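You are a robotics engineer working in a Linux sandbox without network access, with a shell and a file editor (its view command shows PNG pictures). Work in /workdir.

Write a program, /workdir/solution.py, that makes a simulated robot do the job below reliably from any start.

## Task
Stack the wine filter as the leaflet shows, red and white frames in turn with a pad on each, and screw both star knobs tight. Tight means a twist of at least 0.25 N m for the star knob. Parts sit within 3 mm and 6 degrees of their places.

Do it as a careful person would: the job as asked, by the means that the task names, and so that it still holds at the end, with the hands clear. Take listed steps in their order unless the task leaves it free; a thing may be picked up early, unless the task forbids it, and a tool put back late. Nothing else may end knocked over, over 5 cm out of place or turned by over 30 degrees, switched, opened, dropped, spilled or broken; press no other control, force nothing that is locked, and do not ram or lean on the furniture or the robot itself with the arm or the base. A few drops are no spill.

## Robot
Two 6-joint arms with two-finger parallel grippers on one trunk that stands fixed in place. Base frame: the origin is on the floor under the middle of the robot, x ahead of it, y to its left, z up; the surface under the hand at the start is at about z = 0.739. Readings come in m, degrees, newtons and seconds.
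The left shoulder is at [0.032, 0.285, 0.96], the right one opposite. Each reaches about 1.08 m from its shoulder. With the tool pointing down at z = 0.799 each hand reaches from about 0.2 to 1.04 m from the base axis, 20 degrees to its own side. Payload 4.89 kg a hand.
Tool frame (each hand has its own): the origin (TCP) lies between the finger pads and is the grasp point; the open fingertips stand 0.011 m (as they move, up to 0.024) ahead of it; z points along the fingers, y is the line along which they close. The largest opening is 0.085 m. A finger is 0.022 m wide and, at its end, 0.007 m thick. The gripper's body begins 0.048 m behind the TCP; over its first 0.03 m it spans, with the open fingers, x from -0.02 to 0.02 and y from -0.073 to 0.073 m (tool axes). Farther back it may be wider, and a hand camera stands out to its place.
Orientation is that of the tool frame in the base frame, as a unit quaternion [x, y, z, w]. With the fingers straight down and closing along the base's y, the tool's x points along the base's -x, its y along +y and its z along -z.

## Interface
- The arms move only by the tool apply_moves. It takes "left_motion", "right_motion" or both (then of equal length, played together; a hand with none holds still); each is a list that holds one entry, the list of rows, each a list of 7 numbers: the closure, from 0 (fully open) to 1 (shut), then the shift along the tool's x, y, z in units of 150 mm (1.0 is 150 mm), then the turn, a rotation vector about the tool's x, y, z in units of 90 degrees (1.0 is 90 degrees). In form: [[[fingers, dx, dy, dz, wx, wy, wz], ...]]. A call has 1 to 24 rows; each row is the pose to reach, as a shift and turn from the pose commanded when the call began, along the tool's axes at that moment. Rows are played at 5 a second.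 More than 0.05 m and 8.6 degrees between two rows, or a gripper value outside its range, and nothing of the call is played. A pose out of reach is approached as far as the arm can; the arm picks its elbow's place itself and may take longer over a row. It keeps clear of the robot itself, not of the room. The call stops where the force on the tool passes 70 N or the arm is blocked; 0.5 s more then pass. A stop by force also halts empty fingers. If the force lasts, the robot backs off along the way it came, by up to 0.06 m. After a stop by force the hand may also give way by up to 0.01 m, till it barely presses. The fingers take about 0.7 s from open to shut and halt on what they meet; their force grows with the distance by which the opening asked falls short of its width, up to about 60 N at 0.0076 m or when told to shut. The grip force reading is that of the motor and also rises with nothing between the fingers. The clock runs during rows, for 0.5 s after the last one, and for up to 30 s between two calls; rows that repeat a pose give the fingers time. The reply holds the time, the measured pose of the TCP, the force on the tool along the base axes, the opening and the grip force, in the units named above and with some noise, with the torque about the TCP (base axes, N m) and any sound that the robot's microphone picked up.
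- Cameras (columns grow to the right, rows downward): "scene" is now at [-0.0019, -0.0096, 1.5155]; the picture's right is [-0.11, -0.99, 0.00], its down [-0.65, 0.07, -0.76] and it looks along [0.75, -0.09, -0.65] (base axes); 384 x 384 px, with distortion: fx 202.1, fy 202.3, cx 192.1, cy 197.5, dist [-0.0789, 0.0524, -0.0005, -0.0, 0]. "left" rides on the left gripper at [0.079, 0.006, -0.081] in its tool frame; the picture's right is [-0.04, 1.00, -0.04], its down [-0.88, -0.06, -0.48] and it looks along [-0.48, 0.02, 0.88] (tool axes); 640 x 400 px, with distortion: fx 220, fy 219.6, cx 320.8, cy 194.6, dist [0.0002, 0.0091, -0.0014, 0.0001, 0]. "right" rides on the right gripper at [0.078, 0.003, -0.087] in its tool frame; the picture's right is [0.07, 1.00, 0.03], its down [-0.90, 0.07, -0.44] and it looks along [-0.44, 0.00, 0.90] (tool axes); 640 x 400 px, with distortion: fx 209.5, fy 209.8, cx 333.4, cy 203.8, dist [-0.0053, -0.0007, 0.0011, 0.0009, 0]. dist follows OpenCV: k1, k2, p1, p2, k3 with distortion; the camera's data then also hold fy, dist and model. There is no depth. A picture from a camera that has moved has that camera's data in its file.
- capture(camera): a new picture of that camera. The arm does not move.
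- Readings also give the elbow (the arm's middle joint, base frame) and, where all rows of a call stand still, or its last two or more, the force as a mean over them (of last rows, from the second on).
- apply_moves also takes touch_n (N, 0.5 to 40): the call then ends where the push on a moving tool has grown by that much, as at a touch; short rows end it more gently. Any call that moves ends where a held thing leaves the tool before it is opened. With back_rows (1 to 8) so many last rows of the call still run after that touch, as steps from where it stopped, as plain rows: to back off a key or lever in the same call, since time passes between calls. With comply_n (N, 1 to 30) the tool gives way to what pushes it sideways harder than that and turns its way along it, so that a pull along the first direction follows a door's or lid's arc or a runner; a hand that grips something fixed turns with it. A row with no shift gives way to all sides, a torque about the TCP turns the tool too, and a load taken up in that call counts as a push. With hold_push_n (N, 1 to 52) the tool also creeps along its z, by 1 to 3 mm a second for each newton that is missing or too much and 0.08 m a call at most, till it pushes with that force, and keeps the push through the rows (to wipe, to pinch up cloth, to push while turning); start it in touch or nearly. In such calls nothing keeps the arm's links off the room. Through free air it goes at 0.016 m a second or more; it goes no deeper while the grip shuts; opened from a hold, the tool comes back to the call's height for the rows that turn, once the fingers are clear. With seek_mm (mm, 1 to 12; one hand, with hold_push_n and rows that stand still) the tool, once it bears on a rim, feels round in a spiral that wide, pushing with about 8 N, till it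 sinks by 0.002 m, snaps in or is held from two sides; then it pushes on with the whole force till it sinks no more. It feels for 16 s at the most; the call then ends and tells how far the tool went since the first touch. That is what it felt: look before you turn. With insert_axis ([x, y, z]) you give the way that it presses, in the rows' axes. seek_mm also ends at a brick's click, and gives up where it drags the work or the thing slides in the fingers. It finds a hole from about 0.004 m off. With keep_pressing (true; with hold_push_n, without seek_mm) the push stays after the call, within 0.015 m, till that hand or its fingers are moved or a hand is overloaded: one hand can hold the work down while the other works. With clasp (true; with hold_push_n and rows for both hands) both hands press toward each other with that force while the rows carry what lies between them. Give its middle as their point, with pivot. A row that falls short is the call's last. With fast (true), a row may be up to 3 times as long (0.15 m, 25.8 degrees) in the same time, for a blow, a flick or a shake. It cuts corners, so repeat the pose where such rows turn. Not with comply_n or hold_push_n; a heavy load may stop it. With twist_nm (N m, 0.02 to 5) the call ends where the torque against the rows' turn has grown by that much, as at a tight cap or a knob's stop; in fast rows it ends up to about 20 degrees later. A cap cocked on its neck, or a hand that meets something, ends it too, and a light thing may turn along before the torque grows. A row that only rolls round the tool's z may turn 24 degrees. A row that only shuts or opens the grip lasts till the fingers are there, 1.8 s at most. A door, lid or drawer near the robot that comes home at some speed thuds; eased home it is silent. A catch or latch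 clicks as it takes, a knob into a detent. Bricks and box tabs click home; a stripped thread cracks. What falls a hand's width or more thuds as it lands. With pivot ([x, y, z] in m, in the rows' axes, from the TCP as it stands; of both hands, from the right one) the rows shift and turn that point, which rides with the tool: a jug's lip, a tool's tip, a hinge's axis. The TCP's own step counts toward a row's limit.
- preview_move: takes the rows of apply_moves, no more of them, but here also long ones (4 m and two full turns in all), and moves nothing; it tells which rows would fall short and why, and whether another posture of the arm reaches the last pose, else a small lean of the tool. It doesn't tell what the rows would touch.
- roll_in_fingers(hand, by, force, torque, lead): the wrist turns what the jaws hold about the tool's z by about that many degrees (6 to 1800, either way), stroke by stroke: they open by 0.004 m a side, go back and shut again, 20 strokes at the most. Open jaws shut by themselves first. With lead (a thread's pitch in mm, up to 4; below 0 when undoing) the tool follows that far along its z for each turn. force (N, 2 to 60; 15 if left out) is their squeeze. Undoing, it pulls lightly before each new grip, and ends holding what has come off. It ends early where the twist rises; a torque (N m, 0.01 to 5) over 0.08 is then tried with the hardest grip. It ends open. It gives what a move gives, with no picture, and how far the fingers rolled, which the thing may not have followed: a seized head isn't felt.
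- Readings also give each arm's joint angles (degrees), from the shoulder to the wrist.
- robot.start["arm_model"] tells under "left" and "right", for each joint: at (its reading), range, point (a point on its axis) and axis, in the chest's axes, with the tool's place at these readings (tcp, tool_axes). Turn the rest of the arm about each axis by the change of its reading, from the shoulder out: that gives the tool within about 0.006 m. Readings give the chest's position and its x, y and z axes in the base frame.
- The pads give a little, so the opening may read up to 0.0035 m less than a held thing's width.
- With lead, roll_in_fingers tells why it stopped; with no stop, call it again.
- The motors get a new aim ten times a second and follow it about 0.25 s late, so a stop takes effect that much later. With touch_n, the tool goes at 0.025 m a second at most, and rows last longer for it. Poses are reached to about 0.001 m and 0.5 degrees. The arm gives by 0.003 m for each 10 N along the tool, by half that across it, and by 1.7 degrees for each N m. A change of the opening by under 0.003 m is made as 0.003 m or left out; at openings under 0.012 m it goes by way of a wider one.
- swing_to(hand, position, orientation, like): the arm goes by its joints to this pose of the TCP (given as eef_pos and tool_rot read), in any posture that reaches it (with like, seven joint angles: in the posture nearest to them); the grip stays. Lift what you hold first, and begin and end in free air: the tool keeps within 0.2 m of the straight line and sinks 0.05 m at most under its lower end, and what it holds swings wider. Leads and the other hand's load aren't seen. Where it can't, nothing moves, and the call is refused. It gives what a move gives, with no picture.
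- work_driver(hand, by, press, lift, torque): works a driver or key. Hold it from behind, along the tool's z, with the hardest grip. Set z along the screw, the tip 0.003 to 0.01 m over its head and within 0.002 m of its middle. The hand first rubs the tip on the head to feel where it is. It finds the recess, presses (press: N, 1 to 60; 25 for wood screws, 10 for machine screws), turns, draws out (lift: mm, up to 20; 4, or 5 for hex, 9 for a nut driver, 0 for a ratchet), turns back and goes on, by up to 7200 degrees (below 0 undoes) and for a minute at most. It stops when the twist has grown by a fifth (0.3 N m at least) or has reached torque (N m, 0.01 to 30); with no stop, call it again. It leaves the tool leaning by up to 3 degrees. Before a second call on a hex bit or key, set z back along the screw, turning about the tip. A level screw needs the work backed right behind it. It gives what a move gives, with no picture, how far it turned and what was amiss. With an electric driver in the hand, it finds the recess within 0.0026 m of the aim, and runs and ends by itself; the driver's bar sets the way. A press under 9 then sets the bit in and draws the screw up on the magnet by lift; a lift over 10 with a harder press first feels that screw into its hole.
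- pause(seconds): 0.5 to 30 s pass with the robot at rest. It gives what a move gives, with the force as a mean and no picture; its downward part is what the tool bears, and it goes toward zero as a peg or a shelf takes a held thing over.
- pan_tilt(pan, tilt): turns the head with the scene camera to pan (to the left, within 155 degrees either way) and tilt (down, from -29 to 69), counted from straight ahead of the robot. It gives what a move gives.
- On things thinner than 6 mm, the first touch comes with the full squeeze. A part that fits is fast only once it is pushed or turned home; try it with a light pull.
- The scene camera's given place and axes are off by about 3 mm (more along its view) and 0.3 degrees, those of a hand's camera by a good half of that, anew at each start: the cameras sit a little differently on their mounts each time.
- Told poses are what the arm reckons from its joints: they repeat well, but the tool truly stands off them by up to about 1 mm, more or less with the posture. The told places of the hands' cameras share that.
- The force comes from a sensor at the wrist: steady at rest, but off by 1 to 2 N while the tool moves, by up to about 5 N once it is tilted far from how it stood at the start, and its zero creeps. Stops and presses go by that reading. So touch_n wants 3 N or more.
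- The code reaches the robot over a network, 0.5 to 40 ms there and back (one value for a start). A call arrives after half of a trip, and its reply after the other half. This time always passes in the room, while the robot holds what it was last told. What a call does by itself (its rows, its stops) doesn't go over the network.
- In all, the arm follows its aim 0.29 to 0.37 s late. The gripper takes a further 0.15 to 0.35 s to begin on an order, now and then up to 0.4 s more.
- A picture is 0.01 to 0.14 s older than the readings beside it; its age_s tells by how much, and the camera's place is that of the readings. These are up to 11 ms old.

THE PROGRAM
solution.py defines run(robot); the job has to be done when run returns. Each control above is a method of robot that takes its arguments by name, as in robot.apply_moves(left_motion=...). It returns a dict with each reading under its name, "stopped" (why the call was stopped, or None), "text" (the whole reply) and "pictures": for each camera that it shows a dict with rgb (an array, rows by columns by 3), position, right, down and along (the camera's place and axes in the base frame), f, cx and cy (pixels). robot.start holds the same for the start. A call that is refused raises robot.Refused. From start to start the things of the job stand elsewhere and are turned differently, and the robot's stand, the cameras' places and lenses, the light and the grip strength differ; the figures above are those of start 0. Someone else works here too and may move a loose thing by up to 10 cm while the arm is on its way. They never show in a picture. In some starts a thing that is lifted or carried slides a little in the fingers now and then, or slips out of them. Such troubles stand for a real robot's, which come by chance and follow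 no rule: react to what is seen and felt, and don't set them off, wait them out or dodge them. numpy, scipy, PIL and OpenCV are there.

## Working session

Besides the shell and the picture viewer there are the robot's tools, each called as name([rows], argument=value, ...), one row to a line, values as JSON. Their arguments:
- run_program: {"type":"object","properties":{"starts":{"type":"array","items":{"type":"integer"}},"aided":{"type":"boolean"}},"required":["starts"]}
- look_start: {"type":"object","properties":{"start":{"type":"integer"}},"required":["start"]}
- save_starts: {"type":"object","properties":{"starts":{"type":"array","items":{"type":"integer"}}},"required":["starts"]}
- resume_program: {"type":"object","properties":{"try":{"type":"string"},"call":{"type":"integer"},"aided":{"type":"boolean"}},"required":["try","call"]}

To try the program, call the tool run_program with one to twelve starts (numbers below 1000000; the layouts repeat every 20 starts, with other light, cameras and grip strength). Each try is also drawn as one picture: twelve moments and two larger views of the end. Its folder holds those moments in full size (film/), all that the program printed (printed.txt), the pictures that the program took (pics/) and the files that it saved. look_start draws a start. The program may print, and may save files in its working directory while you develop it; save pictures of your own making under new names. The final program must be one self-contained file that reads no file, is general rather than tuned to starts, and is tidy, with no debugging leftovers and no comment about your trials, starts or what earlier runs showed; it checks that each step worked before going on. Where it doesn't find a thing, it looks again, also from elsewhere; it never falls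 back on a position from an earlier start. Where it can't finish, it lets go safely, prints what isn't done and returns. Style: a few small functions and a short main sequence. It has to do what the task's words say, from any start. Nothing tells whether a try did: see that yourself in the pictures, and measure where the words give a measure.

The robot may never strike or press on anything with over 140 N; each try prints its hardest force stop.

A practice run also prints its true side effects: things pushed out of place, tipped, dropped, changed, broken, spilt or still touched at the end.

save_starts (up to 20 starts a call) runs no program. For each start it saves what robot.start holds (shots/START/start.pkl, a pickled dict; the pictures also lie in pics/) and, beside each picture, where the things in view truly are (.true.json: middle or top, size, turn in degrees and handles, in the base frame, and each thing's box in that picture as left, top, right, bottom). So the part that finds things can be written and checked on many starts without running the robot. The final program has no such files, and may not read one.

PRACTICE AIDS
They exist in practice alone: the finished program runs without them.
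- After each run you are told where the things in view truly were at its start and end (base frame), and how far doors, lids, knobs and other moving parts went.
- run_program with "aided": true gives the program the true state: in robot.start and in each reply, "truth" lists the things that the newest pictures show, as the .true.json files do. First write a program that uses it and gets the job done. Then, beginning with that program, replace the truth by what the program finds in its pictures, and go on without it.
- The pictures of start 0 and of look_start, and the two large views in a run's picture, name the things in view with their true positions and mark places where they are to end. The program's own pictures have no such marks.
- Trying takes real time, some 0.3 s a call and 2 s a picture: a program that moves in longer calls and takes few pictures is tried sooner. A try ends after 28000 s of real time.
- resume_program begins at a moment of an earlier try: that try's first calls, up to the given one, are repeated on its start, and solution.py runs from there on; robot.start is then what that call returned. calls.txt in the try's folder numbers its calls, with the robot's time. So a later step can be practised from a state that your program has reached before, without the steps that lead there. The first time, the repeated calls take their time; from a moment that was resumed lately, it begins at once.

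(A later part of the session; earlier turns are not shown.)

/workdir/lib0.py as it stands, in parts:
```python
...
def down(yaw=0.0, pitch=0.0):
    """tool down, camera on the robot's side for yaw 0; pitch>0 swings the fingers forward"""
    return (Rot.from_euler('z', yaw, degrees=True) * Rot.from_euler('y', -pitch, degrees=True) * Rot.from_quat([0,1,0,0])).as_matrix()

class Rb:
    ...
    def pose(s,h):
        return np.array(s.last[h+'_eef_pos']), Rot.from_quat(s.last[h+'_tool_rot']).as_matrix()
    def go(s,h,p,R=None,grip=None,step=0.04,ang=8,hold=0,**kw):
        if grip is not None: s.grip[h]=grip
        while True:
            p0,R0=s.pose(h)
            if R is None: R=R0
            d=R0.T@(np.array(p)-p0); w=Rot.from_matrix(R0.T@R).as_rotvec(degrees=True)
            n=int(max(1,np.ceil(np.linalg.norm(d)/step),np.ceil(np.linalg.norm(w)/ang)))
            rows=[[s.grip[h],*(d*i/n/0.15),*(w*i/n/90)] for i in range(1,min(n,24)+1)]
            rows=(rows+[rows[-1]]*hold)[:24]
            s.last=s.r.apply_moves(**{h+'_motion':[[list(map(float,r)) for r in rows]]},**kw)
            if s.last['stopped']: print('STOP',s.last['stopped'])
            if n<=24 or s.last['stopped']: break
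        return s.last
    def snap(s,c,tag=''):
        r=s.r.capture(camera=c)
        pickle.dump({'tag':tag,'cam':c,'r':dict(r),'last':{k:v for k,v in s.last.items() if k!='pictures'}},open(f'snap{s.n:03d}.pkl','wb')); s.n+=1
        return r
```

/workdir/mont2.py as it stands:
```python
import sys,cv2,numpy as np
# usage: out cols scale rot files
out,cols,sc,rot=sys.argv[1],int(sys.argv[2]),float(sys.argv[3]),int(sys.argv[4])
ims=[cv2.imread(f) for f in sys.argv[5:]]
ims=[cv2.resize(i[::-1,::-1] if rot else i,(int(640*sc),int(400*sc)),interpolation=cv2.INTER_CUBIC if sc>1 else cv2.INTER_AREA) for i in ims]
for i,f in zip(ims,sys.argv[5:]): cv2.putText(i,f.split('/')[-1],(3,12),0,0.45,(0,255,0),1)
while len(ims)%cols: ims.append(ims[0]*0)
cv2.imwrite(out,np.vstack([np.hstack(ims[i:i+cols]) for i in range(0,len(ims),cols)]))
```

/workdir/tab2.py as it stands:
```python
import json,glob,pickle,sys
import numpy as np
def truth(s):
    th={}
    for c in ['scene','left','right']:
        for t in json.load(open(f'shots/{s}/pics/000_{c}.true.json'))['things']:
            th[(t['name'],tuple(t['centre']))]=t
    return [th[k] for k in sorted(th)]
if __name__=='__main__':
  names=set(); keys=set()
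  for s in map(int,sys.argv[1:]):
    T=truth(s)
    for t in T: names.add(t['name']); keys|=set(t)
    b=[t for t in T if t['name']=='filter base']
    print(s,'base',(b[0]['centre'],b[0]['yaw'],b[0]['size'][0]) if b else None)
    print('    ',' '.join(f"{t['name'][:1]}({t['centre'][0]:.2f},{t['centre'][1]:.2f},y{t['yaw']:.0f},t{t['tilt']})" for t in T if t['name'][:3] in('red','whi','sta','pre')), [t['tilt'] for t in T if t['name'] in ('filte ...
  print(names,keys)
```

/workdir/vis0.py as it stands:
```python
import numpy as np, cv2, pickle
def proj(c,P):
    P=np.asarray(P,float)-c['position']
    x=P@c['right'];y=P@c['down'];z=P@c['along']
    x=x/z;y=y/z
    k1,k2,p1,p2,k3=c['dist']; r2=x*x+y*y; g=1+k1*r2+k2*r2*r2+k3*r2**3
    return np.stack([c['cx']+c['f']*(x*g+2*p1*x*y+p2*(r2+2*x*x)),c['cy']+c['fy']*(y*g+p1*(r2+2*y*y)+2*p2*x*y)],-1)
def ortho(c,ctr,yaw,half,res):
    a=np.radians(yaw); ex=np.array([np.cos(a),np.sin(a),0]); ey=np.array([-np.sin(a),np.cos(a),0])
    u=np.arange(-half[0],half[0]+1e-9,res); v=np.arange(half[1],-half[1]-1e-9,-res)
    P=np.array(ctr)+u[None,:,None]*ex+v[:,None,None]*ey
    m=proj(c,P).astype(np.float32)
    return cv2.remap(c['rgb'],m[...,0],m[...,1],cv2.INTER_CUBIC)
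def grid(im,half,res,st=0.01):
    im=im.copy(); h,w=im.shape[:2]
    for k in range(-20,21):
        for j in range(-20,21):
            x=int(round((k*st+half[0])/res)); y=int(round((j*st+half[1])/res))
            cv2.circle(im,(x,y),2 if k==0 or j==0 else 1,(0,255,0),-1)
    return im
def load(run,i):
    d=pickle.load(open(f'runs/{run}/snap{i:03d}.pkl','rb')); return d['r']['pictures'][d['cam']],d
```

```bash
cd /workdir && cat > reach.py <<'E'
import numpy as np
from tab2 import truth
from lib0 import down
def stretch(h,p,R):
    sg=1 if h=='left' else -1
    W=np.array(p)-0.242*R[:,2]-[0.06,0.42*sg,0.96]
    az=np.arctan2(W[1],W[0])+sg*np.arcsin(0.127/np.hypot(*W[:2]))
    n=np.array([-np.sin(az),np.cos(az),0])
    a=np.cross(R[:,2],n); a/=np.linalg.norm(a)
    C=W-0.1*a+sg*0.127*n
    return np.linalg.norm(C)
if __name__=='__main__':
  print(stretch('left',[0.5294,0.1839,1.0038],down()), np.sqrt(.425**2+.392**2+2*.425*.392*np.cos(np.radians(104.98))))
  for s in range(20):
    T=truth(s); out=[]
    if s==0: T.append(dict(name='filter base',centre=[0.815,-0.081,0]))
    for t in sorted(T,key=lambda t:t['name']):
        z={'filter base':0.885}.get(t['name'],0.80)
        if t['name'][:2] in('gr','wi'): continue
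        v=[stretch(h,[*t['centre'][:2],z],down()) for h in('left','right')]
        if t['name']=='filter base': ok=[x<0.81 for x in v]; out.append('BASE %.3f %.3f'%tuple(v))
        elif not any(o and x<0.81 for o,x in zip(ok,v)): out.append('%s(%.3f %.3f y%d)'%(t['name'][:9],*v,t['yaw']))
    print(s,*out)
E
python3 reach.py
cat > ex2.py <<'E'
def run(robot):
    import time; t=time.time()
    b=Rb(robot)
    c=np.array([0.628,0.016,0.768])
    for h,o,sg in (('left','right',-1),('right','left',1)):
        b.go(o,[0.45,0.42*sg,1.02],down())
        for yaw,pitch,z,off in [(0,0,0.90,0.03),(0,25,0.92,0.11),(0,0,0.98,0.0),(90,0,0.89,0.03),(90,0,0.89,0.0),(90,0,0.89,0.06),(-140*sg,0,0.89,0.03),(45,0,0.89,0.03),(-45,0,0.89,0.03),(-90,0,0.89,0.03),(-90,0,0.89,0.0),(-90,20,0.92,0.1),(0,0,0.9,0.03)]:
            R=down(yaw,pitch); d=np.array([np.cos(np.radians(yaw)),np.sin(np.radians(yaw)),0])
            p=c+off*d; p[2]=z
            if abs(yaw)==140 and sg==1: b.go(h,p,down(-20))
            if yaw==45 and sg==1: b.go(h,p,down(-20))
            r=b.go(h,p,R,hold=2); s=b.snap(h)
            print(h,yaw,np.round((np.array(r[h+'_eef_pos'])-p)*1000,1),np.round(Rot.from_matrix(b.pose(h)[1]@R.T).as_rotvec(degrees=True),2),r[h+'_joint angles'],r[h+'_contact_force'])
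    print(time.time()-t)
E
cat lib0.py ex2.py > solution.py
```

```text
0.4996613995592351 0.4981594574437031
0 BASE 0.814 0.737 filter pa(0.820 0.932 y150) pressure (0.896 0.859 y104) red filte(0.574 0.852 y-114) red filte(0.833 1.051 y4) washer(0.790 0.829 y63)
1 BASE 0.676 0.856 filter pa(0.882 0.883 y-149) white fil(0.818 0.617 y16) white fil(1.004 0.900 y165)
2 BASE 0.609 0.627
3 BASE 0.625 0.819 filter pa(0.828 0.823 y12) white fil(1.007 0.882 y-77)
4 BASE 0.757 0.683
5 BASE 0.839 0.674 filter pa(0.881 0.893 y162) red filte(0.703 0.879 y-173) red filte(0.954 1.021 y-171) star knob(0.799 0.934 y-141)
6 BASE 0.584 0.764 white fil(0.955 0.843 y-8)
7 BASE 0.616 0.743
8 BASE 0.693 0.579
9 BASE 0.812 0.644 filter pa(0.850 0.859 y-33) red filte(0.609 0.850 y94) red filte(0.857 0.964 y-25)
10 BASE 0.628 0.612
11 BASE 0.709 0.753 pressure (0.818 0.833 y-84)
12 BASE 0.673 0.690
13 BASE 0.613 0.719
14 BASE 0.596 0.662
15 BASE 0.851 0.613 filter pa(0.870 0.815 y147) red filte(0.721 0.824 y-171) red filte(0.906 0.927 y-7)
16 BASE 0.837 0.704 filter pa(0.844 0.901 y162) red filte(0.568 0.815 y-63) red filte(0.814 1.021 y91)
17 BASE 0.702 0.725 pressure (0.814 0.813 y-99)
18 BASE 0.683 0.674
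19 BASE 0.705 0.741 pressure (0.860 0.854 y75) white fil(1.063 0.823 y148)
```

run_program(starts=[2])

```text
start 2: the program ran to its end; ended at 76 s after 56 calls; force stops 0; side effects: none; picture: runs/005_start2/film.png
truly, at the start (base frame, m): red filter frame middle [0.485, 0.377, 0.756], turned 16.0 degrees; filter pad middle [0.574, 0.218, 0.764], turned -5.0 degrees; white filter frame middle [0.78, -0.367, 0.756], turned 74.0 degrees; filter pad middle [0.613, -0.197, 0.764], turned 0.0 degrees; red filter frame middle [0.758, 0.373, 0.759], turned 91.0 degrees; filter pad middle [0.725, 0.233, 0.764], turned -169.0 degrees; white filter frame middle [0.569, -0.391, 0.754], turned 178.0 degrees; filter pad middle [0.765, -0.183, 0.764], turned -153.0 degrees; pressure plate middle [0.764, 0.007, 0.765], turned -43.0 degrees; washer middle [0.664, 0.149, 0.762], turned 128.0 degrees; washer middle [0.688, -0.101, 0.762], turned 87.0 degrees; star knob middle [0.519, 0.0, 0.756], turned -58.0 degrees; star knob middle [0.476, -0.09, 0.756], turned 53.0 degrees; filter base middle [0.628, 0.016, 0.804], turned -84.0 degrees; grey plastic board middle [0.67, 0.02, 0.753], turned -84.0 degrees; wine filter leaflet middle [0.931, 0.078, 0.876], turned -81.0 degrees
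truly, at the end (base frame, m): red filter frame middle [0.485, 0.377, 0.756], turned 16.0 degrees; filter pad middle [0.574, 0.218, 0.764], turned -5.0 degrees; white filter frame middle [0.78, -0.367, 0.756], turned 74.0 degrees; filter pad middle [0.613, -0.197, 0.764], turned 0.0 degrees; red filter frame middle [0.758, 0.373, 0.759], turned 91.0 degrees; filter pad middle [0.725, 0.233, 0.764], turned -169.0 degrees; white filter frame middle [0.569, -0.391, 0.754], turned 178.0 degrees; filter pad middle [0.765, -0.183, 0.764], turned -153.0 degrees; pressure plate middle [0.764, 0.007, 0.765], turned -43.0 degrees; washer middle [0.664, 0.149, 0.762], turned 128.0 degrees; washer middle [0.688, -0.101, 0.762], turned 87.0 degrees; star knob middle [0.519, 0.0, 0.756], turned -58.0 degrees; star knob middle [0.476, -0.09, 0.756], turned 53.0 degrees; filter base middle [0.628, 0.016, 0.804], turned -84.0 degrees; grey plastic board middle [0.67, 0.02, 0.753], turned -84.0 degrees; wine filter leaflet middle [0.931, 0.078, 0.876], turned -81.0 degrees
.2, 0.0, 77.1, 106.3, 90.0, 24.4] [0.5, 0.4, 0.2]
left 90 [0.6 0.3 0.4] [-0.08  0.24 -0.4 ] [21.9, 31.8, 0.0, 86.9, 118.5, 89.8, 111.4] [0.3, -0.6, 0.2]
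left 90 [ 0.5  0.  -0.4] [-0.08 -0.24  0.16] [24.3, 33.8, 0.0, 83.9, 118.0, 90.0, 114.3] [0.5, 0.1, 0.2]
left 90 [-0.4 -0.4  0.5] [0.08 0.08 0.  ] [19.6, 29.8, 0.0, 90.2, 119.9, 90.1, 109.6] [0.0, 0.0, 0.0]
left 140 [ 0.2 -0.2  0. ] [0.19 0.18 0.23] [23.7, 30.3, 0.0, 89.5, 119.5, 90.1, 163.9] [0.2, 0.6, -0.2]
left 45 [ 0.3  0.4 -0.4] [-0.17 -0.19 -0.08] [22.0, 34.4, 0.0, 82.8, 117.3, 89.9, 66.9] [-0.1, -0.1, -0.6]
left -45 [-0.6 -0.4  0.3] [-0.11  0.04  0.08] [25.2, 37.5, 0.0, 77.4, 114.8, 89.9, -19.7] [0.0, 0.2, -0.3]
left -90 [ 0.1 -0.  -0.1] [-0.    0.16 -0.16] [26.5, 36.1, 0.0, 79.9, 115.8, 89.9, -63.5] [0.3, -0.6, -0.1]
left -90 [ 0.  -0.2 -0.1] [ 0.   -0.32 -0.16] [24.4, 33.7, 0.0, 84.0, 118.0, 90.1, -65.7] [0.0, -0.3, 0.2]
left -90 [0.3 0.5 0.7] [ 0.3  0.  -0. ] [25.7, 35.2, 0.0, 81.3, 125.3, 72.3, -62.9] [0.2, -1.0, 0.3]
left 0 [-0.1 -0.1 -0.6] [-0.46  0.23  0.  ] [23.2, 36.2, 0.0, 78.1, 114.3, 89.5, 23.2] [0.0, 0.0, 0.1]
right 0 [-1.5  0.7 -0.1] [ 0.    0.   -0.11] [25.7, 38.6, 0.0, 74.0, 112.5, 90.0, 25.8] [-0.3, -0.3, 0.0]
right 0 [-0.8 -0.2  0.6] [ 0.06 -0.07  0.25] [26.4, 39.7, 0.0, 78.7, 141.1, 100.8, 24.0] [-0.5, -0.5, -0.6]
right 0 [0.7 0.2 0.1] [0.11 0.   0.  ] [26.7, 31.9, 0.0, 72.7, 104.6, 89.9, 26.7] [0.1, 0.4, -0.4]
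right 90 [-0.2 -0.3 -0.3] [0.08 0.24 0.08] [28.8, 38.6, 0.0, 75.5, 113.9, 89.8, -61.4] [-0.4, 0.2, 0.1]
right 90 [ 0.1  0.  -0.3] [-0.32 -0.16  0.  ] [26.8, 36.2, 0.0, 79.6, 115.8, 90.3, -63.2] [0.2, 0.4, -0.2]
right 90 [-0.3  0.2 -0.3] [ 0.24 -0.08  0.16] [30.9, 41.0, 0.0, 71.4, 112.5, 89.8, -59.2] [-0.2, -0.3, 0.0]
right -140 [ 0.1 -0.1 -0.1] [-0.18 -0.19 -0.23] [26.2, 32.5, 0.0, 86.0, 118.5, 90.2, 166.4] [-0.2, 0.1, -0.5]
right 45 [ 0.5  0.1 -0.2] [ 0.11  0.04 -0.08] [27.4, 40.0, 0.0, 73.0, 113.1, 89.8, -17.5] [-0.3, 0.3, 0.1]
right -45 [-0.1 -0.7  0.8] [-0.15 -0.06  0.08] [24.4, 36.6, 0.0, 78.8, 115.3, 90.1, 69.3] [-0.4, 0.1, -0.2]
right -90 [-0.1  0.9 -0.3] [-0.08  0.08 -0.08] [24.6, 34.1, 0.0, 83.3, 117.2, 90.1, 114.7] [-0.2, 0.4, 0.2]
right -90 [-0.2 -0.7 -0.2] [-0.08  0.08 -0.08] [26.7, 36.1, 0.0, 79.7, 115.8, 90.1, 116.8] [-0.3, 0.0, -0.4]
right -90 [ 0.   0.  -0.1] [ 0.21 -0.23  0.12] [25.4, 33.1, 0.0, 79.9, 104.4, 107.9, 116.8] [-0.4, 0.7, 0.0]
right 0 [0.5 0.3 0.2] [-0.11  0.    0.11] [25.7, 38.8, 0.0, 73.6, 112.3, 90.1, 25.6] [-0.8, 0.0, 0.0]
65.93015384674072
```

```bash
cd /workdir && cat > ba.py <<'E'
from vis0 import *
from scipy.optimize import least_squares
from scipy.spatial.transform import Rotation as Rot
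import sys
RUN='005_start2'
st=pickle.load(open('shots/2/start.pkl','rb'))
def camT(c): return np.array(c['position']),np.stack([c['right'],c['down'],c['along']],1)
def dot(c,P,r=0.003,search=0.006,res=0.00025):
    P=np.array(P,float)
    uv=proj(c,P)
    if not(8<uv[0]<632 and 8<uv[1]<392) or (P-c['position'])@c['along']<0.02: return None
    hw=r*1.6; n=int(round(hw/res)); m=int(round(search/res))
    im=ortho(c,P,0,((n+m)*res,)*2,res).astype(np.float32).mean(2)
    g=np.arange(-n,n+1)*res; rr=np.hypot(g[:,None],g[None])
    T=np.clip((rr-r)/0.001,-.5,.5).astype(np.float32)
    S=cv2.matchTemplate(im,T,cv2.TM_CCOEFF_NORMED,mask=(rr<=hw).astype(np.float32)); S=np.nan_to_num(S,posinf=0,neginf=0)
    j,i=np.unravel_index(S[1:-1,1:-1].argmax(),(2*m-1,2*m-1)); j+=1;i+=1
    if S[j,i]<0.85: return None
    dx=(S[j,i-1]-S[j,i+1])/(2*(S[j,i-1]+S[j,i+1]-2*S[j,i])); dy=(S[j-1,i]-S[j+1,i])/(2*(S[j-1,i]+S[j+1,i]-2*S[j,i]))
    return proj(c,P+[(i+dx-m)*res,-(j+dy-m)*res,0])
pts=[]
for c,y in [((0.628,0.016,0.768),-84),((0.574,0.218,0.766),-5),((0.613,-0.197,0.766),0),((0.725,0.233,0.766),-169),((0.765,-0.183,0.766),-153)]:
    R=Rot.from_euler('z',y,degrees=True).as_matrix()
    for a,b in((1,1),(-1,1),(-1,-1),(1,-1)): pts.append(c+R@[a*0.0348,b*0.0348+(0.0105 if y==-84 else 0),0])
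pts=np.array(pts)
for h,rng in (('left',range(13)),('right',range(13,26))):
    cams=[load(RUN,i)[0] for i in rng]
    obs=[(k,j,dot(c,P)) for k,c in enumerate(cams) for j,P in enumerate(pts)]; obs=[o for o in obs if o[2] is not None]
    Rt=np.array(st['arm_model'][h]['tool_axes']).T; Rm=Rt.T@camT(st['pictures'][h])[1]
    def cam(c,x):
        p,R=camT(c); p=p+R@Rm.T@x[:3]*1e-3; R=R@Rot.from_rotvec(x[3:6],degrees=True).as_matrix()
        return dict(c,position=p,right=R[:,0],down=R[:,1],along=R[:,2],f=c['f']*(1+x[6]/100),fy=c['fy']*(1+x[6]/100),cx=c['cx']+x[7],cy=c['cy']+x[8],dist=c['dist']+[x[9]/100,0,0,0,0])
    for name,sel,wi in [('all',obs,1e3),('all+intr',obs,0.01),('base',[o for o in obs if o[1]<4],1e3),('few',[o for o in obs if o[0] in(0,1,3,9)],1e3),('few2',[o for o in obs if o[0] in(12,11,4,10)],1e3)]:
        def res(x):
            P=pts+x[10:].reshape(-1,3)*1e-3; C=[cam(c,x) for c in cams]
            return np.r_[np.concatenate([proj(C[k],P[j])-uv for k,j,uv in sel]),x[:3]*0.02,x[3:6]*0.2,x[6:10]*wi,x[10:]*0.001]
        r=least_squares(res,np.zeros(10+pts.size),loss='soft_l1',f_scale=0.5)
        e=r.fun[:2*len(sel)]
        P=pts+r.x[10:].reshape(-1,3)*1e-3
        print(h,name,len(sel),'rms %.3f med %.3f'%(e.std(),np.median(abs(e))),np.round(r.x[:10],2),'base',np.round(P[:4].mean(0)*1000,2),np.round([np.linalg.norm(P[i]-P[(i+1)%4])*1000 for i in range(4)],2),'pad z',np.round(P[4:,2].reshape(4,4).mean(1)*1000,1))
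E
python3 ba.py
```

```text
left all 170 rms 0.147 med 0.096 [ 3.66  2.07 -2.8   0.1   0.08  0.01  0.   -0.   -0.   -0.  ] base [637.73  16.45 771.22] [69.23 69.24 69.18 69.3 ] pad z [767.2 767.6 766.5 766.9]
left all+intr 170 rms 0.117 med 0.080 [ 4.16  1.77 -1.54  0.25  0.01  0.04 -0.19 -0.64 -1.39 -0.05] base [637.75  16.43 770.52] [69.32 69.31 69.29 69.38] pad z [766.7 766.9 766.3 766.4]
left base 48 rms 0.134 med 0.092 [ 4.5   1.69 -2.23 -0.07  0.18  0.04  0.   -0.   -0.   -0.  ] base [637.77  16.43 770.27] [69.42 69.46 69.39 69.48] pad z [766. 766. 766. 766.]
left few 52 rms 0.047 med 0.028 [ 2.35  2.14 -5.45  0.11  0.05  0.01  0.   -0.   -0.    0.  ] base [637.46  16.33 778.91] [67.57 67.49 67.51 67.6 ] pad z [774.3 775.5 773.8 775. ]
left few2 52 rms 0.051 med 0.032 [ 3.46  2.06 -2.66  0.1   0.08  0.03  0.    0.   -0.    0.  ] base [637.8   16.38 771.53] [69.2  69.15 69.14 69.13] pad z [767.3 768.7 766.4 767.4]
right all 153 rms 0.164 med 0.097 [ 1.5   0.21 -0.75 -0.03 -0.13 -0.08  0.   -0.   -0.   -0.  ] base [637.77  16.39 771.39] [69.22 69.22 69.26 69.12] pad z [767.2 767.5 767.  767.1]
right all+intr 153 rms 0.149 med 0.093 [ 2.24  0.07 -2.68 -0.13 -0.13 -0.06  0.68 -0.29  0.17  0.11] base [637.76  16.4  772.47] [69.11 69.09 69.13 68.96] pad z [768.7 769.  768.5 768.6]
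right base 47 rms 0.174 med 0.104 [ 1.82 -0.02 -2.11 -0.17 -0.06 -0.03  0.    0.   -0.   -0.  ] base [637.74  16.41 773.8 ] [68.93 68.92 68.96 68.78] pad z [766. 766. 766. 766.]
right few 46 rms 0.056 med 0.033 [ 2.03  0.22  0.93 -0.01 -0.12 -0.1  -0.   -0.    0.    0.  ] base [637.87  16.48 767.29] [69.93 70.06 70.08 70.04] pad z [764.6 764.  763.1 762. ]
right few2 44 rms 0.061 med 0.037 [ 0.96  0.15 -3.29 -0.   -0.15  0.06  0.   -0.   -0.    0.  ] base [637.85  16.37 775.42] [68.77 68.65 68.69 68.66] pad z [769.9 771.1 769.2 770.3]
```

```bash
cd /workdir && cat >> vis0.py <<'E'
from scipy.spatial.transform import Rotation as Rot
def camT(c): return np.array(c['position']),np.stack([c['right'],c['down'],c['along']],1)
def corr(c,x,h='left',s=2):
    st=pickle.load(open(f'shots/{s}/start.pkl','rb')); x=np.array(x,float)
    Rt=np.array(st['arm_model'][h]['tool_axes']).T; Rm=Rt.T@camT(st['pictures'][h])[1]
    p,R=camT(c); p=p+R@Rm.T@x[:3]*1e-3; R=R@Rot.from_rotvec(x[3:6],degrees=True).as_matrix()
    return dict(c,position=p,right=R[:,0],down=R[:,1],along=R[:,2],f=c['f']*(1+x[6]/100),fy=c['fy']*(1+x[6]/100),cx=c['cx']+x[7],cy=c['cy']+x[8],dist=c['dist']+[x[9]/100,0,0,0,0])
def plane(c,ctr,ex,ey,half,res):
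    u=np.arange(-half[0],half[0]+1e-9,res); v=np.arange(half[1],-half[1]-1e-9,-res)
    P=np.array(ctr)+u[None,:,None]*np.array(ex)+v[:,None,None]*np.array(ey)
    m=proj(c,P).astype(np.float32)
    return cv2.remap(c['rgb'],m[...,0],m[...,1],cv2.INTER_CUBIC)
E
python3 - <<'E'
from vis0 import *
x=[4.16,1.77,-1.54,0.25,0.01,0.04,-0.19,-0.64,-1.39,-0.05]
a=np.radians(-84); ex=np.array([np.cos(a),np.sin(a),0]); C=np.array([0.63775,0.01643,0.7705])
half=(0.02,0.06);res=0.0002
ims=[]
for run,i,sg in [('003_start2',14,1),('003_start2',14,-1),('003_start2',16,1),('005_start2',1,1),('005_start2',1,-1),('005_start2',7,1),('005_start2',8,-1)]:
    c=corr(load(run,i)[0],x); P=C+sg*0.052*ex+[0,0,0.04]; v=P-c['position']; e=np.cross(v,[0,0,1]); e/=np.linalg.norm(e)
    ims.append(grid(plane(c,P,e,[0,0,1],half,res),half,res))
c=corr(load('003_start2',16)[0],x); P=np.array([0.519,0,0.784]); v=P-c['position']; e=np.cross(v,[0,0,1]); e/=np.linalg.norm(e)
im=plane(c,P,e,[0,0,1],(0.03,0.06),res); ims.append(grid((255*(im/255.)**0.5).astype(np.uint8),(0.03,0.06),res))
cv2.imwrite('pics/m.png',np.hstack(ims)[:,:,::-1])
E
```

```text
(no output)
```

View /workdir/pics/m.png

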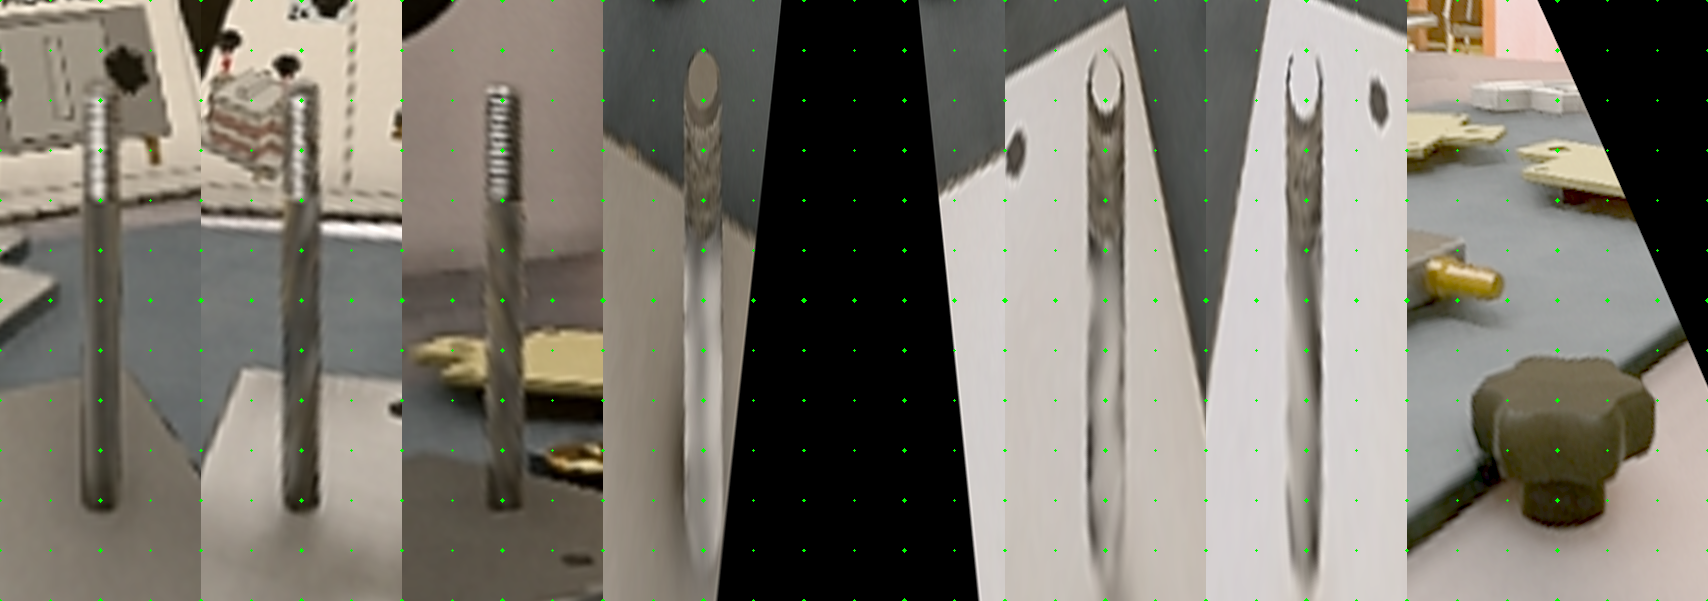

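```bash
cd /workdir && cat > lib1.py <<'E'
from scipy.optimize import least_squares
XC={'left':[4.16,1.77,-1.54,0.25,0.01,0.04,-0.19,-0.64,-1.39,-0.05],'right':[1.5,0.21,-0.4,-0.03,-0.13,-0.08,0,0,0,0]}
def camT(c): return np.array(c['position']),np.stack([c['right'],c['down'],c['along']],1)
def proj(c,P):
    P=np.asarray(P,float)-c['position']
    x=P@c['right'];y=P@c['down'];z=P@c['along']
    x=x/z;y=y/z
    k1,k2,p1,p2,k3=c['dist']; r2=x*x+y*y; g=1+k1*r2+k2*r2*r2+k3*r2**3
    return np.stack([c['cx']+c['f']*(x*g+2*p1*x*y+p2*(r2+2*x*x)),c['cy']+c['fy']*(y*g+p1*(r2+2*y*y)+2*p2*x*y)],-1)
def plane(c,ctr,ex,ey,half,res):
    u=np.arange(-half,half+1e-9,res)
    P=np.array(ctr)+u[None,:,None]*np.array(ex)+u[:,None,None]*np.array(ey)
    m=proj(c,P).astype(np.float32)
    return cv2.remap(c['rgb'],m[...,0],m[...,1],cv2.INTER_CUBIC)
def dot(c,P,R,r=0.003,search=0.006,res=0.00025):
    uv=proj(c,P)
    if not(8<uv[0]<632 and 8<uv[1]<392) or (P-c['position'])@c['along']<0.02: return None
    hw=r*1.6; n=int(round(hw/res)); m=int(round(search/res))
    im=plane(c,P,R[:,0],R[:,1],(n+m)*res,res).astype(np.float32)[...,0]
    g=np.arange(-n,n+1)*res; rr=np.hypot(g[:,None],g[None])
    T=np.clip((rr-r)/0.001,-.5,.5).astype(np.float32)
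    S=cv2.matchTemplate(im,T,cv2.TM_CCOEFF_NORMED,mask=(rr<=hw).astype(np.float32)); S=np.nan_to_num(S,posinf=0,neginf=0)
    j,i=np.unravel_index(S[1:-1,1:-1].argmax(),(2*m-1,2*m-1)); j+=1;i+=1
    if S[j,i]<0.8: return None
    dx=(S[j,i-1]-S[j,i+1])/(2*(S[j,i-1]+S[j,i+1]-2*S[j,i])); dy=(S[j-1,i]-S[j+1,i])/(2*(S[j-1,i]+S[j+1,i]-2*S[j,i]))
    return proj(c,P+R@[(i+dx-m)*res,(j+dy-m)*res,0])
D=0.0347;H=0.052
M=np.array([[D,D,0],[-D,D,0],[-D,-D,0],[D,-D,0],[H,0,0],[-H,0,0]])
def fit(c,p,R,idx=range(6),sp=0.003,sa=3):
    obs=[(j,dot(c,p+R@M[j],R,0.003 if j<4 else 0.0045)) for j in idx]; obs=[o for o in obs if o[1] is not None]
    f=lambda x:(p+x[:3],Rot.from_rotvec(x[3:],degrees=True).as_matrix()@R)
    def res(x):
        q,Q=f(x)
        return np.concatenate([(proj(c,q+Q@M[j])-uv)/(0.1 if j<4 else 0.5) for j,uv in obs]+[x[:3]/sp,x[3:]/sa])
    r=least_squares(res,np.zeros(6),x_scale=[1e-3]*3+[1]*3)
    print('  fit',[j for j,_ in obs],np.round(r.x[:3]*1000,1),np.round(r.x[3:],1),np.round(r.fun[:-6],0))
    return f(r.x)
def Rz(a): return Rot.from_euler('z',a,degrees=True).as_matrix()
def Ry(a): return Rot.from_euler('y',a,degrees=True).as_matrix()
FLIP=np.diag([1.,-1,-1]); Z=np.array([0,0,1.])
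def cl(w): return float(np.clip(1-w/0.0853,0,1))
class R2(Rb):
    def look(s,h,tag=''):
        r=s.snap(h,tag); c=r['pictures'][h]; s.truth=r.get('truth')
        x=np.array(XC[h]); p,R=camT(c); Rt=s.pose(h)[1]
        p=p+Rt@x[:3]*1e-3; R=R@Rot.from_rotvec(x[3:6],degrees=True).as_matrix()
        return dict(c,position=p,right=R[:,0],down=R[:,1],along=R[:,2],f=c['f']*(1+x[6]/100),fy=c['fy']*(1+x[6]/100),cx=c['cx']+x[7],cy=c['cy']+x[8])
    def st(s,h,t=''):
        r=s.last; print('  ',t,r[h+'_eef_pos'],'F',r[h+'_contact_force'],'T',r[h+'_ft_torque'],'w',r[h+'_width'],r[h+'_gripper_force'],[ (k,r[k]) for k in r if not k.startswith(('left','right','chest','head')) and k not in('text','clock','truth','pictures','stopped')])
    def fine(s,h,p,R,n=2):
        for i in range(n): s.go(h,p,R,hold=1)
        q,Q=s.pose(h); print('   err',np.round((q-p)*1000,1),np.round(Rot.from_matrix(Q@R.T).as_rotvec(degrees=True),2))
    def up(s,h,z):
        p,R=s.pose(h); s.go(h,[p[0],p[1],z],R)
BC=np.array([0.63775,0.01643,0.7705]); BR=Rz(-84)
def pick(b,h,p,R,off,depth,wopen,wshut,idx=range(6),spin=0):
    G=lambda p,R:(p+R@[off,0,0.024-depth],R@Rz(spin)@FLIP)
    g,Q=G(p,R); b.go(h,[*g[:2],0.93],Q,grip=cl(0.07))
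    b.go(h,g+0.04*Z-Q[:,0]*(0.02 if off==0 else -0.01),Q,hold=1)
    p,R=fit(b.look(h,'pre'),p,R,idx,**({} if len(idx)>2 else dict(sp=np.array([3e-3,3e-3,1e-4]),sa=np.array([.1,.1,3]))))
    g,Q=G(p,R); b.go(h,g-0.02*Q[:,2],Q,grip=cl(wopen),hold=4); b.st(h,'above')
    b.go(h,g,Q,step=0.004,touch_n=5); b.st(h,'down')
    b.go(h,g,Q,grip=cl(wshut),hold=6); b.st(h,'shut')
    t,Q=b.pose(h); hp,hR=Q.T@(p-t),Q.T@R
    b.go(h,t+0.03*Z,Q,step=0.01); b.up(h,0.92); b.st(h,'lifted')
    return hp,hR
def insert(b,h,hp,hR,ztop,thick,flip,wopen,idx=range(6),zmin=0):
    TR=BR@Rz(180*flip)
    def T(z): Q=TR@hR.T; return BC+z*Z-Q@hp,Q
    b.go(h,*T(0.125)); b.go(h,*T(0.083+thick+0.006),hold=1)
    t,Q=b.pose(h); p,R=fit(b.look(h,'held'),t+Q@hp,Q@hR,idx,**({} if len(idx)>2 else dict(sp=np.array([3e-3,3e-3,3e-4]),sa=np.array([.3,.3,3])))); hp,hR=Q.T@(p-t),Q.T@R
    print('   inhand',np.round(hp*1000,1),np.round(Rot.from_matrix(hR@FLIP).as_rotvec(degrees=True),1))
    b.fine(h,*T(0.083+thick+0.003))
    b.go(h,*T(0.083+thick-0.008),step=0.0015,touch_n=4); b.st(h,'in')
    t,Q=b.pose(h); fit(b.look(h,'in'),t+Q@hp,Q@hR,idx)
    if not b.last['stopped']: b.go(h,*T(max(zmin,ztop-0.002)),step=0.003,touch_n=6); b.st(h,'home')
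    t,Q=b.pose(h); print('   top at',round(((t+Q@hp)-BC)[2]*1000,1),'want',ztop*1000)
    b.go(h,t,Q,grip=cl(wopen),hold=5); b.st(h,'open'); b.up(h,0.92)
    b.go(h,*b.pose(h),grip=0,hold=4)
    fit(b.look(h,'done'),BC+ztop*Z,BR,idx)
E
cat > ex3.py <<'E'
def run(robot):
    global BC,BR
    b=R2(robot); h='left'
    b.go('right',[0.45,-0.42,1.02],down())
    b.go(h,BC+[0.03,0,0.13],down(6),hold=1); p,R=fit(b.look(h),BC,BR,range(4)); BR=Rz(np.degrees(np.arctan2(R[1,0],R[0,0]))); print(BR)
    b.go(h,BC+[0,0,0.13],down(96),grip=1); b.go(h,BC+[0,0,0.03],down(96),step=0.004,touch_n=4); b.st(h,'near')
    b.go(h,BC+[0,0,0.02],down(96),step=0.0006,touch_n=3); b.st(h,'touch')
    b.last=robot.pause(seconds=0.5); b.st(h); b.up(h,0.93)
    hp,hR=pick(b,h,np.array([0.758,0.373,0.765]),Rz(91-180),0,0.009,0.027,0.008)
    insert(b,h,hp,hR,0.0115,0.0115,0,0.022)
    hp,hR=pick(b,h,np.array([0.574,0.218,0.766]),Rz(175),-0.056,0.007,0.042,0.0235)
    insert(b,h,hp,hR,0.0153,0.0038,0,0.036)
E
cat lib0.py lib1.py ex3.py > solution.py
```

```text
(no output)
```

run_program(starts=[2], aided=true)

```text
start 2: the program ran to its end; ended at 85 s after 50 calls; force stops 0; side effects: none; picture: runs/006_start2/film.png
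truly, at the start (base frame, m): red filter frame middle [0.485, 0.377, 0.756], turned 16.0 degrees; filter pad middle [0.574, 0.218, 0.764], turned -5.0 degrees; white filter frame middle [0.78, -0.367, 0.756], turned 74.0 degrees; filter pad middle [0.613, -0.197, 0.764], turned 0.0 degrees; red filter frame middle [0.758, 0.373, 0.759], turned 91.0 degrees; filter pad middle [0.725, 0.233, 0.764], turned -169.0 degrees; white filter frame middle [0.569, -0.391, 0.754], turned 178.0 degrees; filter pad middle [0.765, -0.183, 0.764], turned -153.0 degrees; pressure plate middle [0.764, 0.007, 0.765], turned -43.0 degrees; washer middle [0.664, 0.149, 0.762], turned 128.0 degrees; washer middle [0.688, -0.101, 0.762], turned 87.0 degrees; star knob middle [0.519, 0.0, 0.756], turned -58.0 degrees; star knob middle [0.476, -0.09, 0.756], turned 53.0 degrees; filter base middle [0.628, 0.016, 0.804], turned -84.0 degrees; grey plastic board middle [0.67, 0.02, 0.753], turned -84.0 degrees; wine filter leaflet middle [0.931, 0.078, 0.876], turned -81.0 degrees
truly, at the end (base frame, m): red filter frame middle [0.485, 0.377, 0.756], turned 16.0 degrees; filter pad middle [0.638, 0.017, 0.784], turned 96.0 degrees; white filter frame middle [0.78, -0.367, 0.756], turned 74.0 degrees; filter pad middle [0.613, -0.197, 0.764], turned 0.0 degrees; red filter frame middle [0.639, 0.016, 0.776], turned 96.0 degrees; filter pad middle [0.725, 0.233, 0.764], turned -169.0 degrees; white filter frame middle [0.569, -0.391, 0.754], turned 178.0 degrees; filter pad middle [0.765, -0.183, 0.764], turned -153.0 degrees; pressure plate middle [0.764, 0.007, 0.765], turned -43.0 degrees; washer middle [0.664, 0.149, 0.762], turned 128.0 degrees; washer middle [0.688, -0.101, 0.762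], turned 87.0 degrees; star knob middle [0.519, 0.0, 0.756], turned -58.0 degrees; star knob middle [0.476, -0.09, 0.756], turned 53.0 degrees; filter base middle [0.628, 0.016, 0.804], turned -84.0 degrees; grey plastic board middle [0.67, 0.02, 0.753], turned -84.0 degrees; wine filter leaflet middle [0.931, 0.078, 0.876], turned -81.0 degrees
.  0.  0. -0. -0.  0.  0.  1.  0. -0.]
   above [0.7581, 0.3728, 0.7995] F [0.2, 0.7, 0.1] T [-0.11, 0.04, 0.0] w 0.0276 0.0 []
   down [0.7578, 0.3731, 0.7794] F [0.4, 0.0, 0.6] T [-0.01, 0.06, 0.03] w 0.0276 0.0 []
   shut [0.7578, 0.3731, 0.7794] F [0.2, 0.1, 0.6] T [-0.02, 0.05, 0.03] w 0.0132 48.2 []
   lifted [0.7572, 0.3739, 0.9207] F [0.2, 0.2, -0.4] T [-0.03, 0.01, -0.02] w 0.0132 48.1 []
  fit [0, 3, 4, 5] [ 0.1  0.3 -0.4] [ 0.  -0.   0.4] [-0. -0. -0. -0.  0.  1.  0.  0.]
   inhand [-0.2  0.1 15.1] [-0.4  0.  -0. ]
   err [-0.5  0.7  0.6] [-0.1  -0.21  0.08]
   in [0.6375, 0.0156, 0.8721] F [0.2, -0.3, -0.3] T [0.03, 0.03, 0.03] w 0.0132 47.6 []
  fit [0, 3, 5] [-0.1  0.  -0. ] [ 0.1 -0.  -0.1] [-0. -0.  0.  0.  0. -0.]
   home [0.6385, 0.0163, 0.7967] F [-1.1, 0.4, 3.3] T [0.13, 0.04, 0.04] w 0.0132 48.2 []
   top at 11.1 want 11.5
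   open [0.6381, 0.0161, 0.7955] F [-0.1, -0.1, 0.1] T [0.01, -0.01, 0.02] w 0.0224 0.1 []
  fit [0, 1, 2, 3, 5] [ 0.4  0.1 -0.7] [0.5 0.1 0. ] [ 0.  0. -0. -0.  0. -0. -0. -0.  0.  0.]
  fit [0, 1, 2, 3, 4, 5] [ 0.  -0.2  0.4] [-0.2 -0.  -0.4] [-0. -0. -0. -0.  1. -0. -0.  0.  0.  1. -0. -0.]
   above [0.6303, 0.2126, 0.8034] F [0.0, 0.0, 0.3] T [-0.01, -0.02, 0.0] w 0.0424 0.1 []
   down [0.63, 0.2125, 0.7837] F [0.1, -0.1, 0.3] T [0.01, 0.0, 0.02] w 0.0424 0.0 []
   shut [0.6298, 0.2126, 0.7837] F [0.6, 0.7, 3.8] T [-0.04, 0.13, 0.0] w 0.0265 31.0 []
   lifted [0.6294, 0.2128, 0.9198] F [0.1, 0.4, -0.3] T [-0.06, -0.01, -0.01] w 0.0265 31.6 []
  fit [0, 1, 2, 3] [-0.3 -0.  -0.3] [-0.1  0.4 -0.2] [ 0.  1. -1. -0.  1. -1.  0.  0.]
   inhand [56.1 -0.2 17.4] [-0.4  0.3 -0.2]
   err [-0.4 -0.1 -0.4] [ 0.18 -0.11  0.29]
   in [0.6327, 0.0724, 0.8664] F [0.4, 0.3, 0.4] T [-0.03, 0.04, 0.01] w 0.0265 31.3 []
  fit [0, 1, 2, 3] [-0.3 -0.1 -0.1] [ 0.  0. -0.] [ 0.  1. -1. -0.  1. -1.  0.  0.]
STOP stopped in row 22 (left hand): the force on the tool changed by as much as was asked; the commanded pose now lies on the row's line, as far along as the tool got
   home [0.6321, 0.0726, 0.8061] F [-0.5, 0.5, 0.9] T [-0.07, -0.01, 0.01] w 0.0265 31.4 [('stopped in row 22 (left hand)', "the force on the tool changed by as much as was asked; the commanded pose now lies on the row's line, as far along as the tool got")]
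   top at 17.9 want 15.299999999999999
   open [0.6321, 0.0726, 0.8061] F [-0.2, 0.1, 0.4] T [-0.02, -0.02, 0.02] w 0.036 0.1 []
  fit [0, 1, 2, 3] [-0.3  0.4 -0.6] [-0.   0.3 -0.3] [-0. -0.  0.  0.  0.  0. -0.  0.]
```

```bash
cd /workdir; head -12 runs/006_start2/printed.txt | cut -c1-200; python3 mont2.py pics/m.png 3 0.8 1 $(ls runs/006_start2/pics/*_left.png | tail -n +2)
```

```text
  fit [0, 1, 2, 3] [-0.2  0.  -0.1] [ 0.1 -0.  -0.2] [-0. -0.  0. -0. -0.  0.  0.  0.]
[[ 0.10176239  0.99480873  0.        ]
 [-0.99480873  0.10176239 -0.        ]
 [-0.          0.          1.        ]]
   near [0.638, 0.0163, 0.8013] F [0.1, -0.2, 0.5] T [0.04, 0.03, 0.02] w 0.0 65.2 []
STOP stopped in row 16 (left hand): the force on the tool changed by as much as was asked; the commanded pose now lies on the row's line, as far along as the tool got
   touch [0.6377, 0.0163, 0.794] F [0.3, 0.2, 0.2] T [-0.03, 0.02, 0.02] w 0.0 64.9 [('stopped in row 16 (left hand)', "the force on the tool changed by as much as was asked; the commanded pose now li
    [0.6377, 0.0163, 0.794] F [0.2, 0.1, 0.3] T [-0.03, 0.03, 0.02] w 0.0 65.6 []
  fit [0, 1, 2, 3, 4, 5] [-0.3  0.1 -0.2] [ 0.1  0.  -0.2] [-0. -0.  0.  0.  0. -0. -0.  0.  0.  1.  0. -0.]
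   above [0.7581, 0.3728, 0.7995] F [0.2, 0.7, 0.1] T [-0.11, 0.04, 0.0] w 0.0276 0.0 []
   down [0.7578, 0.3731, 0.7794] F [0.4, 0.0, 0.6] T [-0.01, 0.06, 0.03] w 0.0276 0.0 []
   shut [0.7578, 0.3731, 0.7794] F [0.2, 0.1, 0.6] T [-0.02, 0.05, 0.03] w 0.0132 48.2 []
```

View /workdir/pics/m.png

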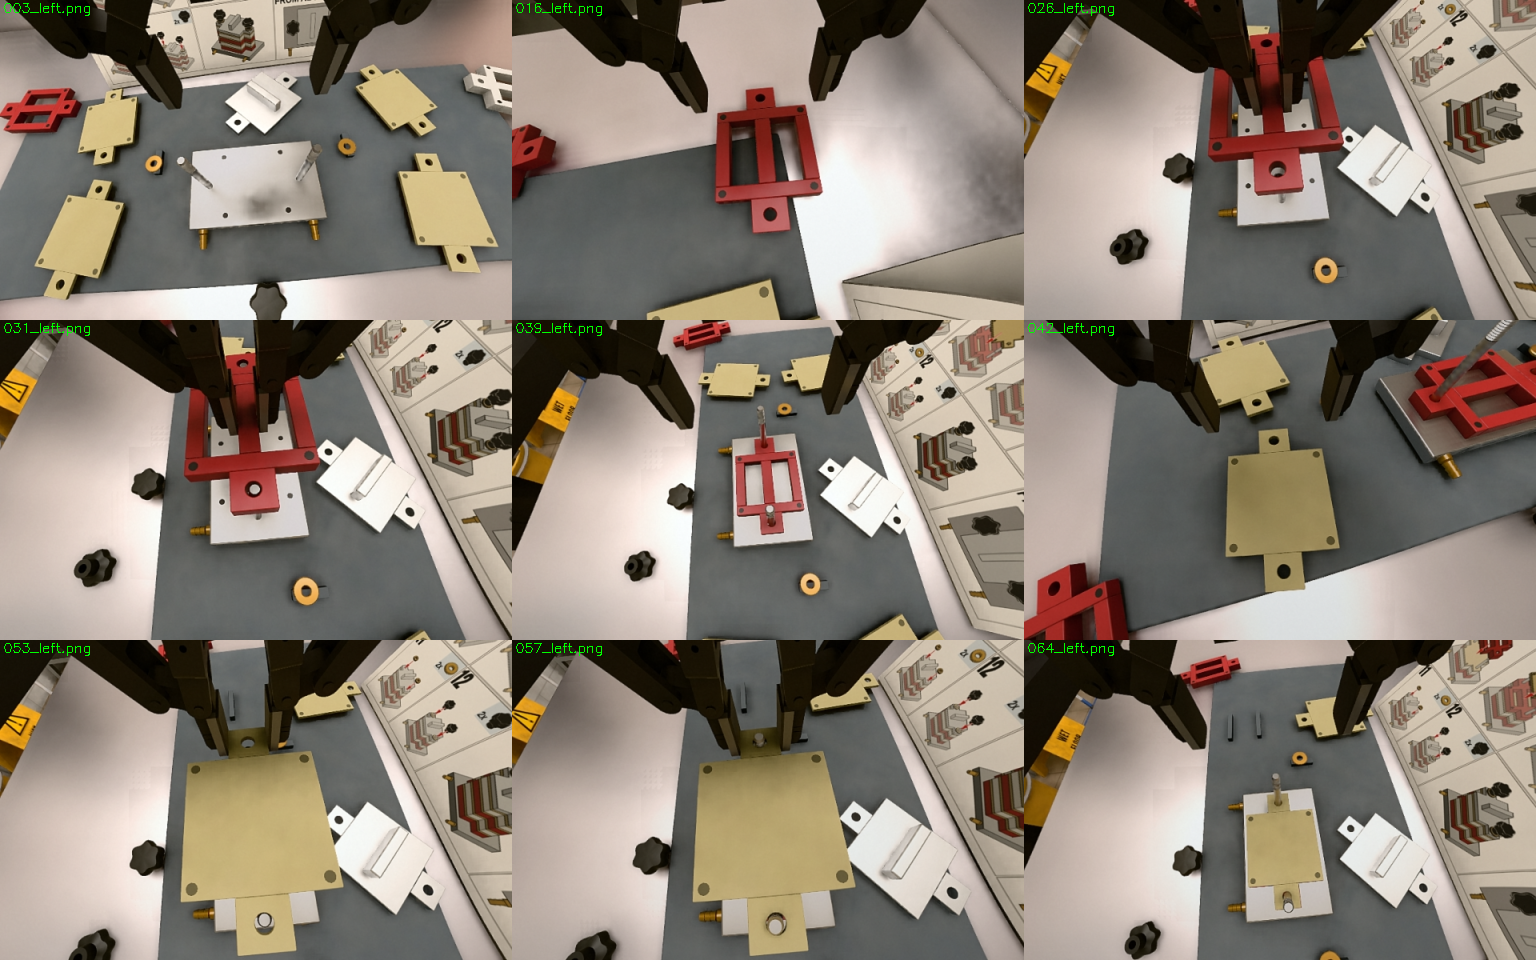

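```bash
cd /workdir && tail -1 runs/006_start2/calls.txt; cat > ex4.py <<'E'
def run(robot):
    global BC,BR
    b=R2(robot); BR=Rz(-84.16)
    def park(h): b.go(h,[0.45,0.42 if h=='left' else -0.42,1.02],down())
    park('left'); h='right'
    hp,hR=pick(b,h,np.array([0.569,-0.391,0.760]),Rz(178),0,0.009,0.027,0.008)
    insert(b,h,hp,hR,0.0268,0.0115,1,0.022)
    hp,hR=pick(b,h,np.array([0.613,-0.197,0.766]),Rz(180),-0.056,0.007,0.042,0.0235)
    insert(b,h,hp,hR,0.0306,0.0038,1,0.036)
    park(h); h='left'
    hp,hR=pick(b,h,np.array([0.485,0.377,0.762]),Rz(196),0,0.009,0.027,0.008)
    insert(b,h,hp,hR,0.0421,0.0115,0,0.022)
    hp,hR=pick(b,h,np.array([0.725,0.233,0.766]),Rz(-169),-0.056,0.007,0.042,0.0235)
    insert(b,h,hp,hR,0.0459,0.0038,0,0.036)
    park('left'); h='right'
    hp,hR=pick(b,h,np.array([0.78,-0.367,0.762]),Rz(74),0,0.009,0.027,0.008)
    insert(b,h,hp,hR,0.0574,0.0115,1,0.022)
    hp,hR=pick(b,h,np.array([0.765,-0.183,0.766]),Rz(-153),-0.056,0.007,0.042,0.0)
    insert(b,h,hp,hR,0.0612,0.0038,1,0.036)
    hp,hR=pick(b,h,np.array([0.764,0.007,0.760]),Rz(-43),0,-0.003,0.035,0.0,idx=[4,5],spin=-90)
    insert(b,h,hp,hR,0.068,0.007,0,0.03,idx=[4,5])
    for p in ([0.688,-0.101,0.763],[0.664,0.149,0.763],[0.519,0,0.769]):
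        b.go(h,[p[0],p[1],0.92],down(6)); b.go(h,np.array(p)+[0.02,0,0.06],down(6),hold=1); b.look(h); b.up(h,0.92)
E
cat lib0.py lib1.py ex4.py > solution.py; sed -i "s/^            if s.last\['stopped'\]: print('STOP',s.last\['stopped'\])/            if s.last['stopped']: print('STOP',s.last['stopped'][:70])/" lib0.py;  sed -i "s/('left','right','chest','head')/('left','right','chest','head','stopped')/" lib1.py; cat lib0.py lib1.py ex4.py > solution.py
```

```text
50 85.4 s capture
```

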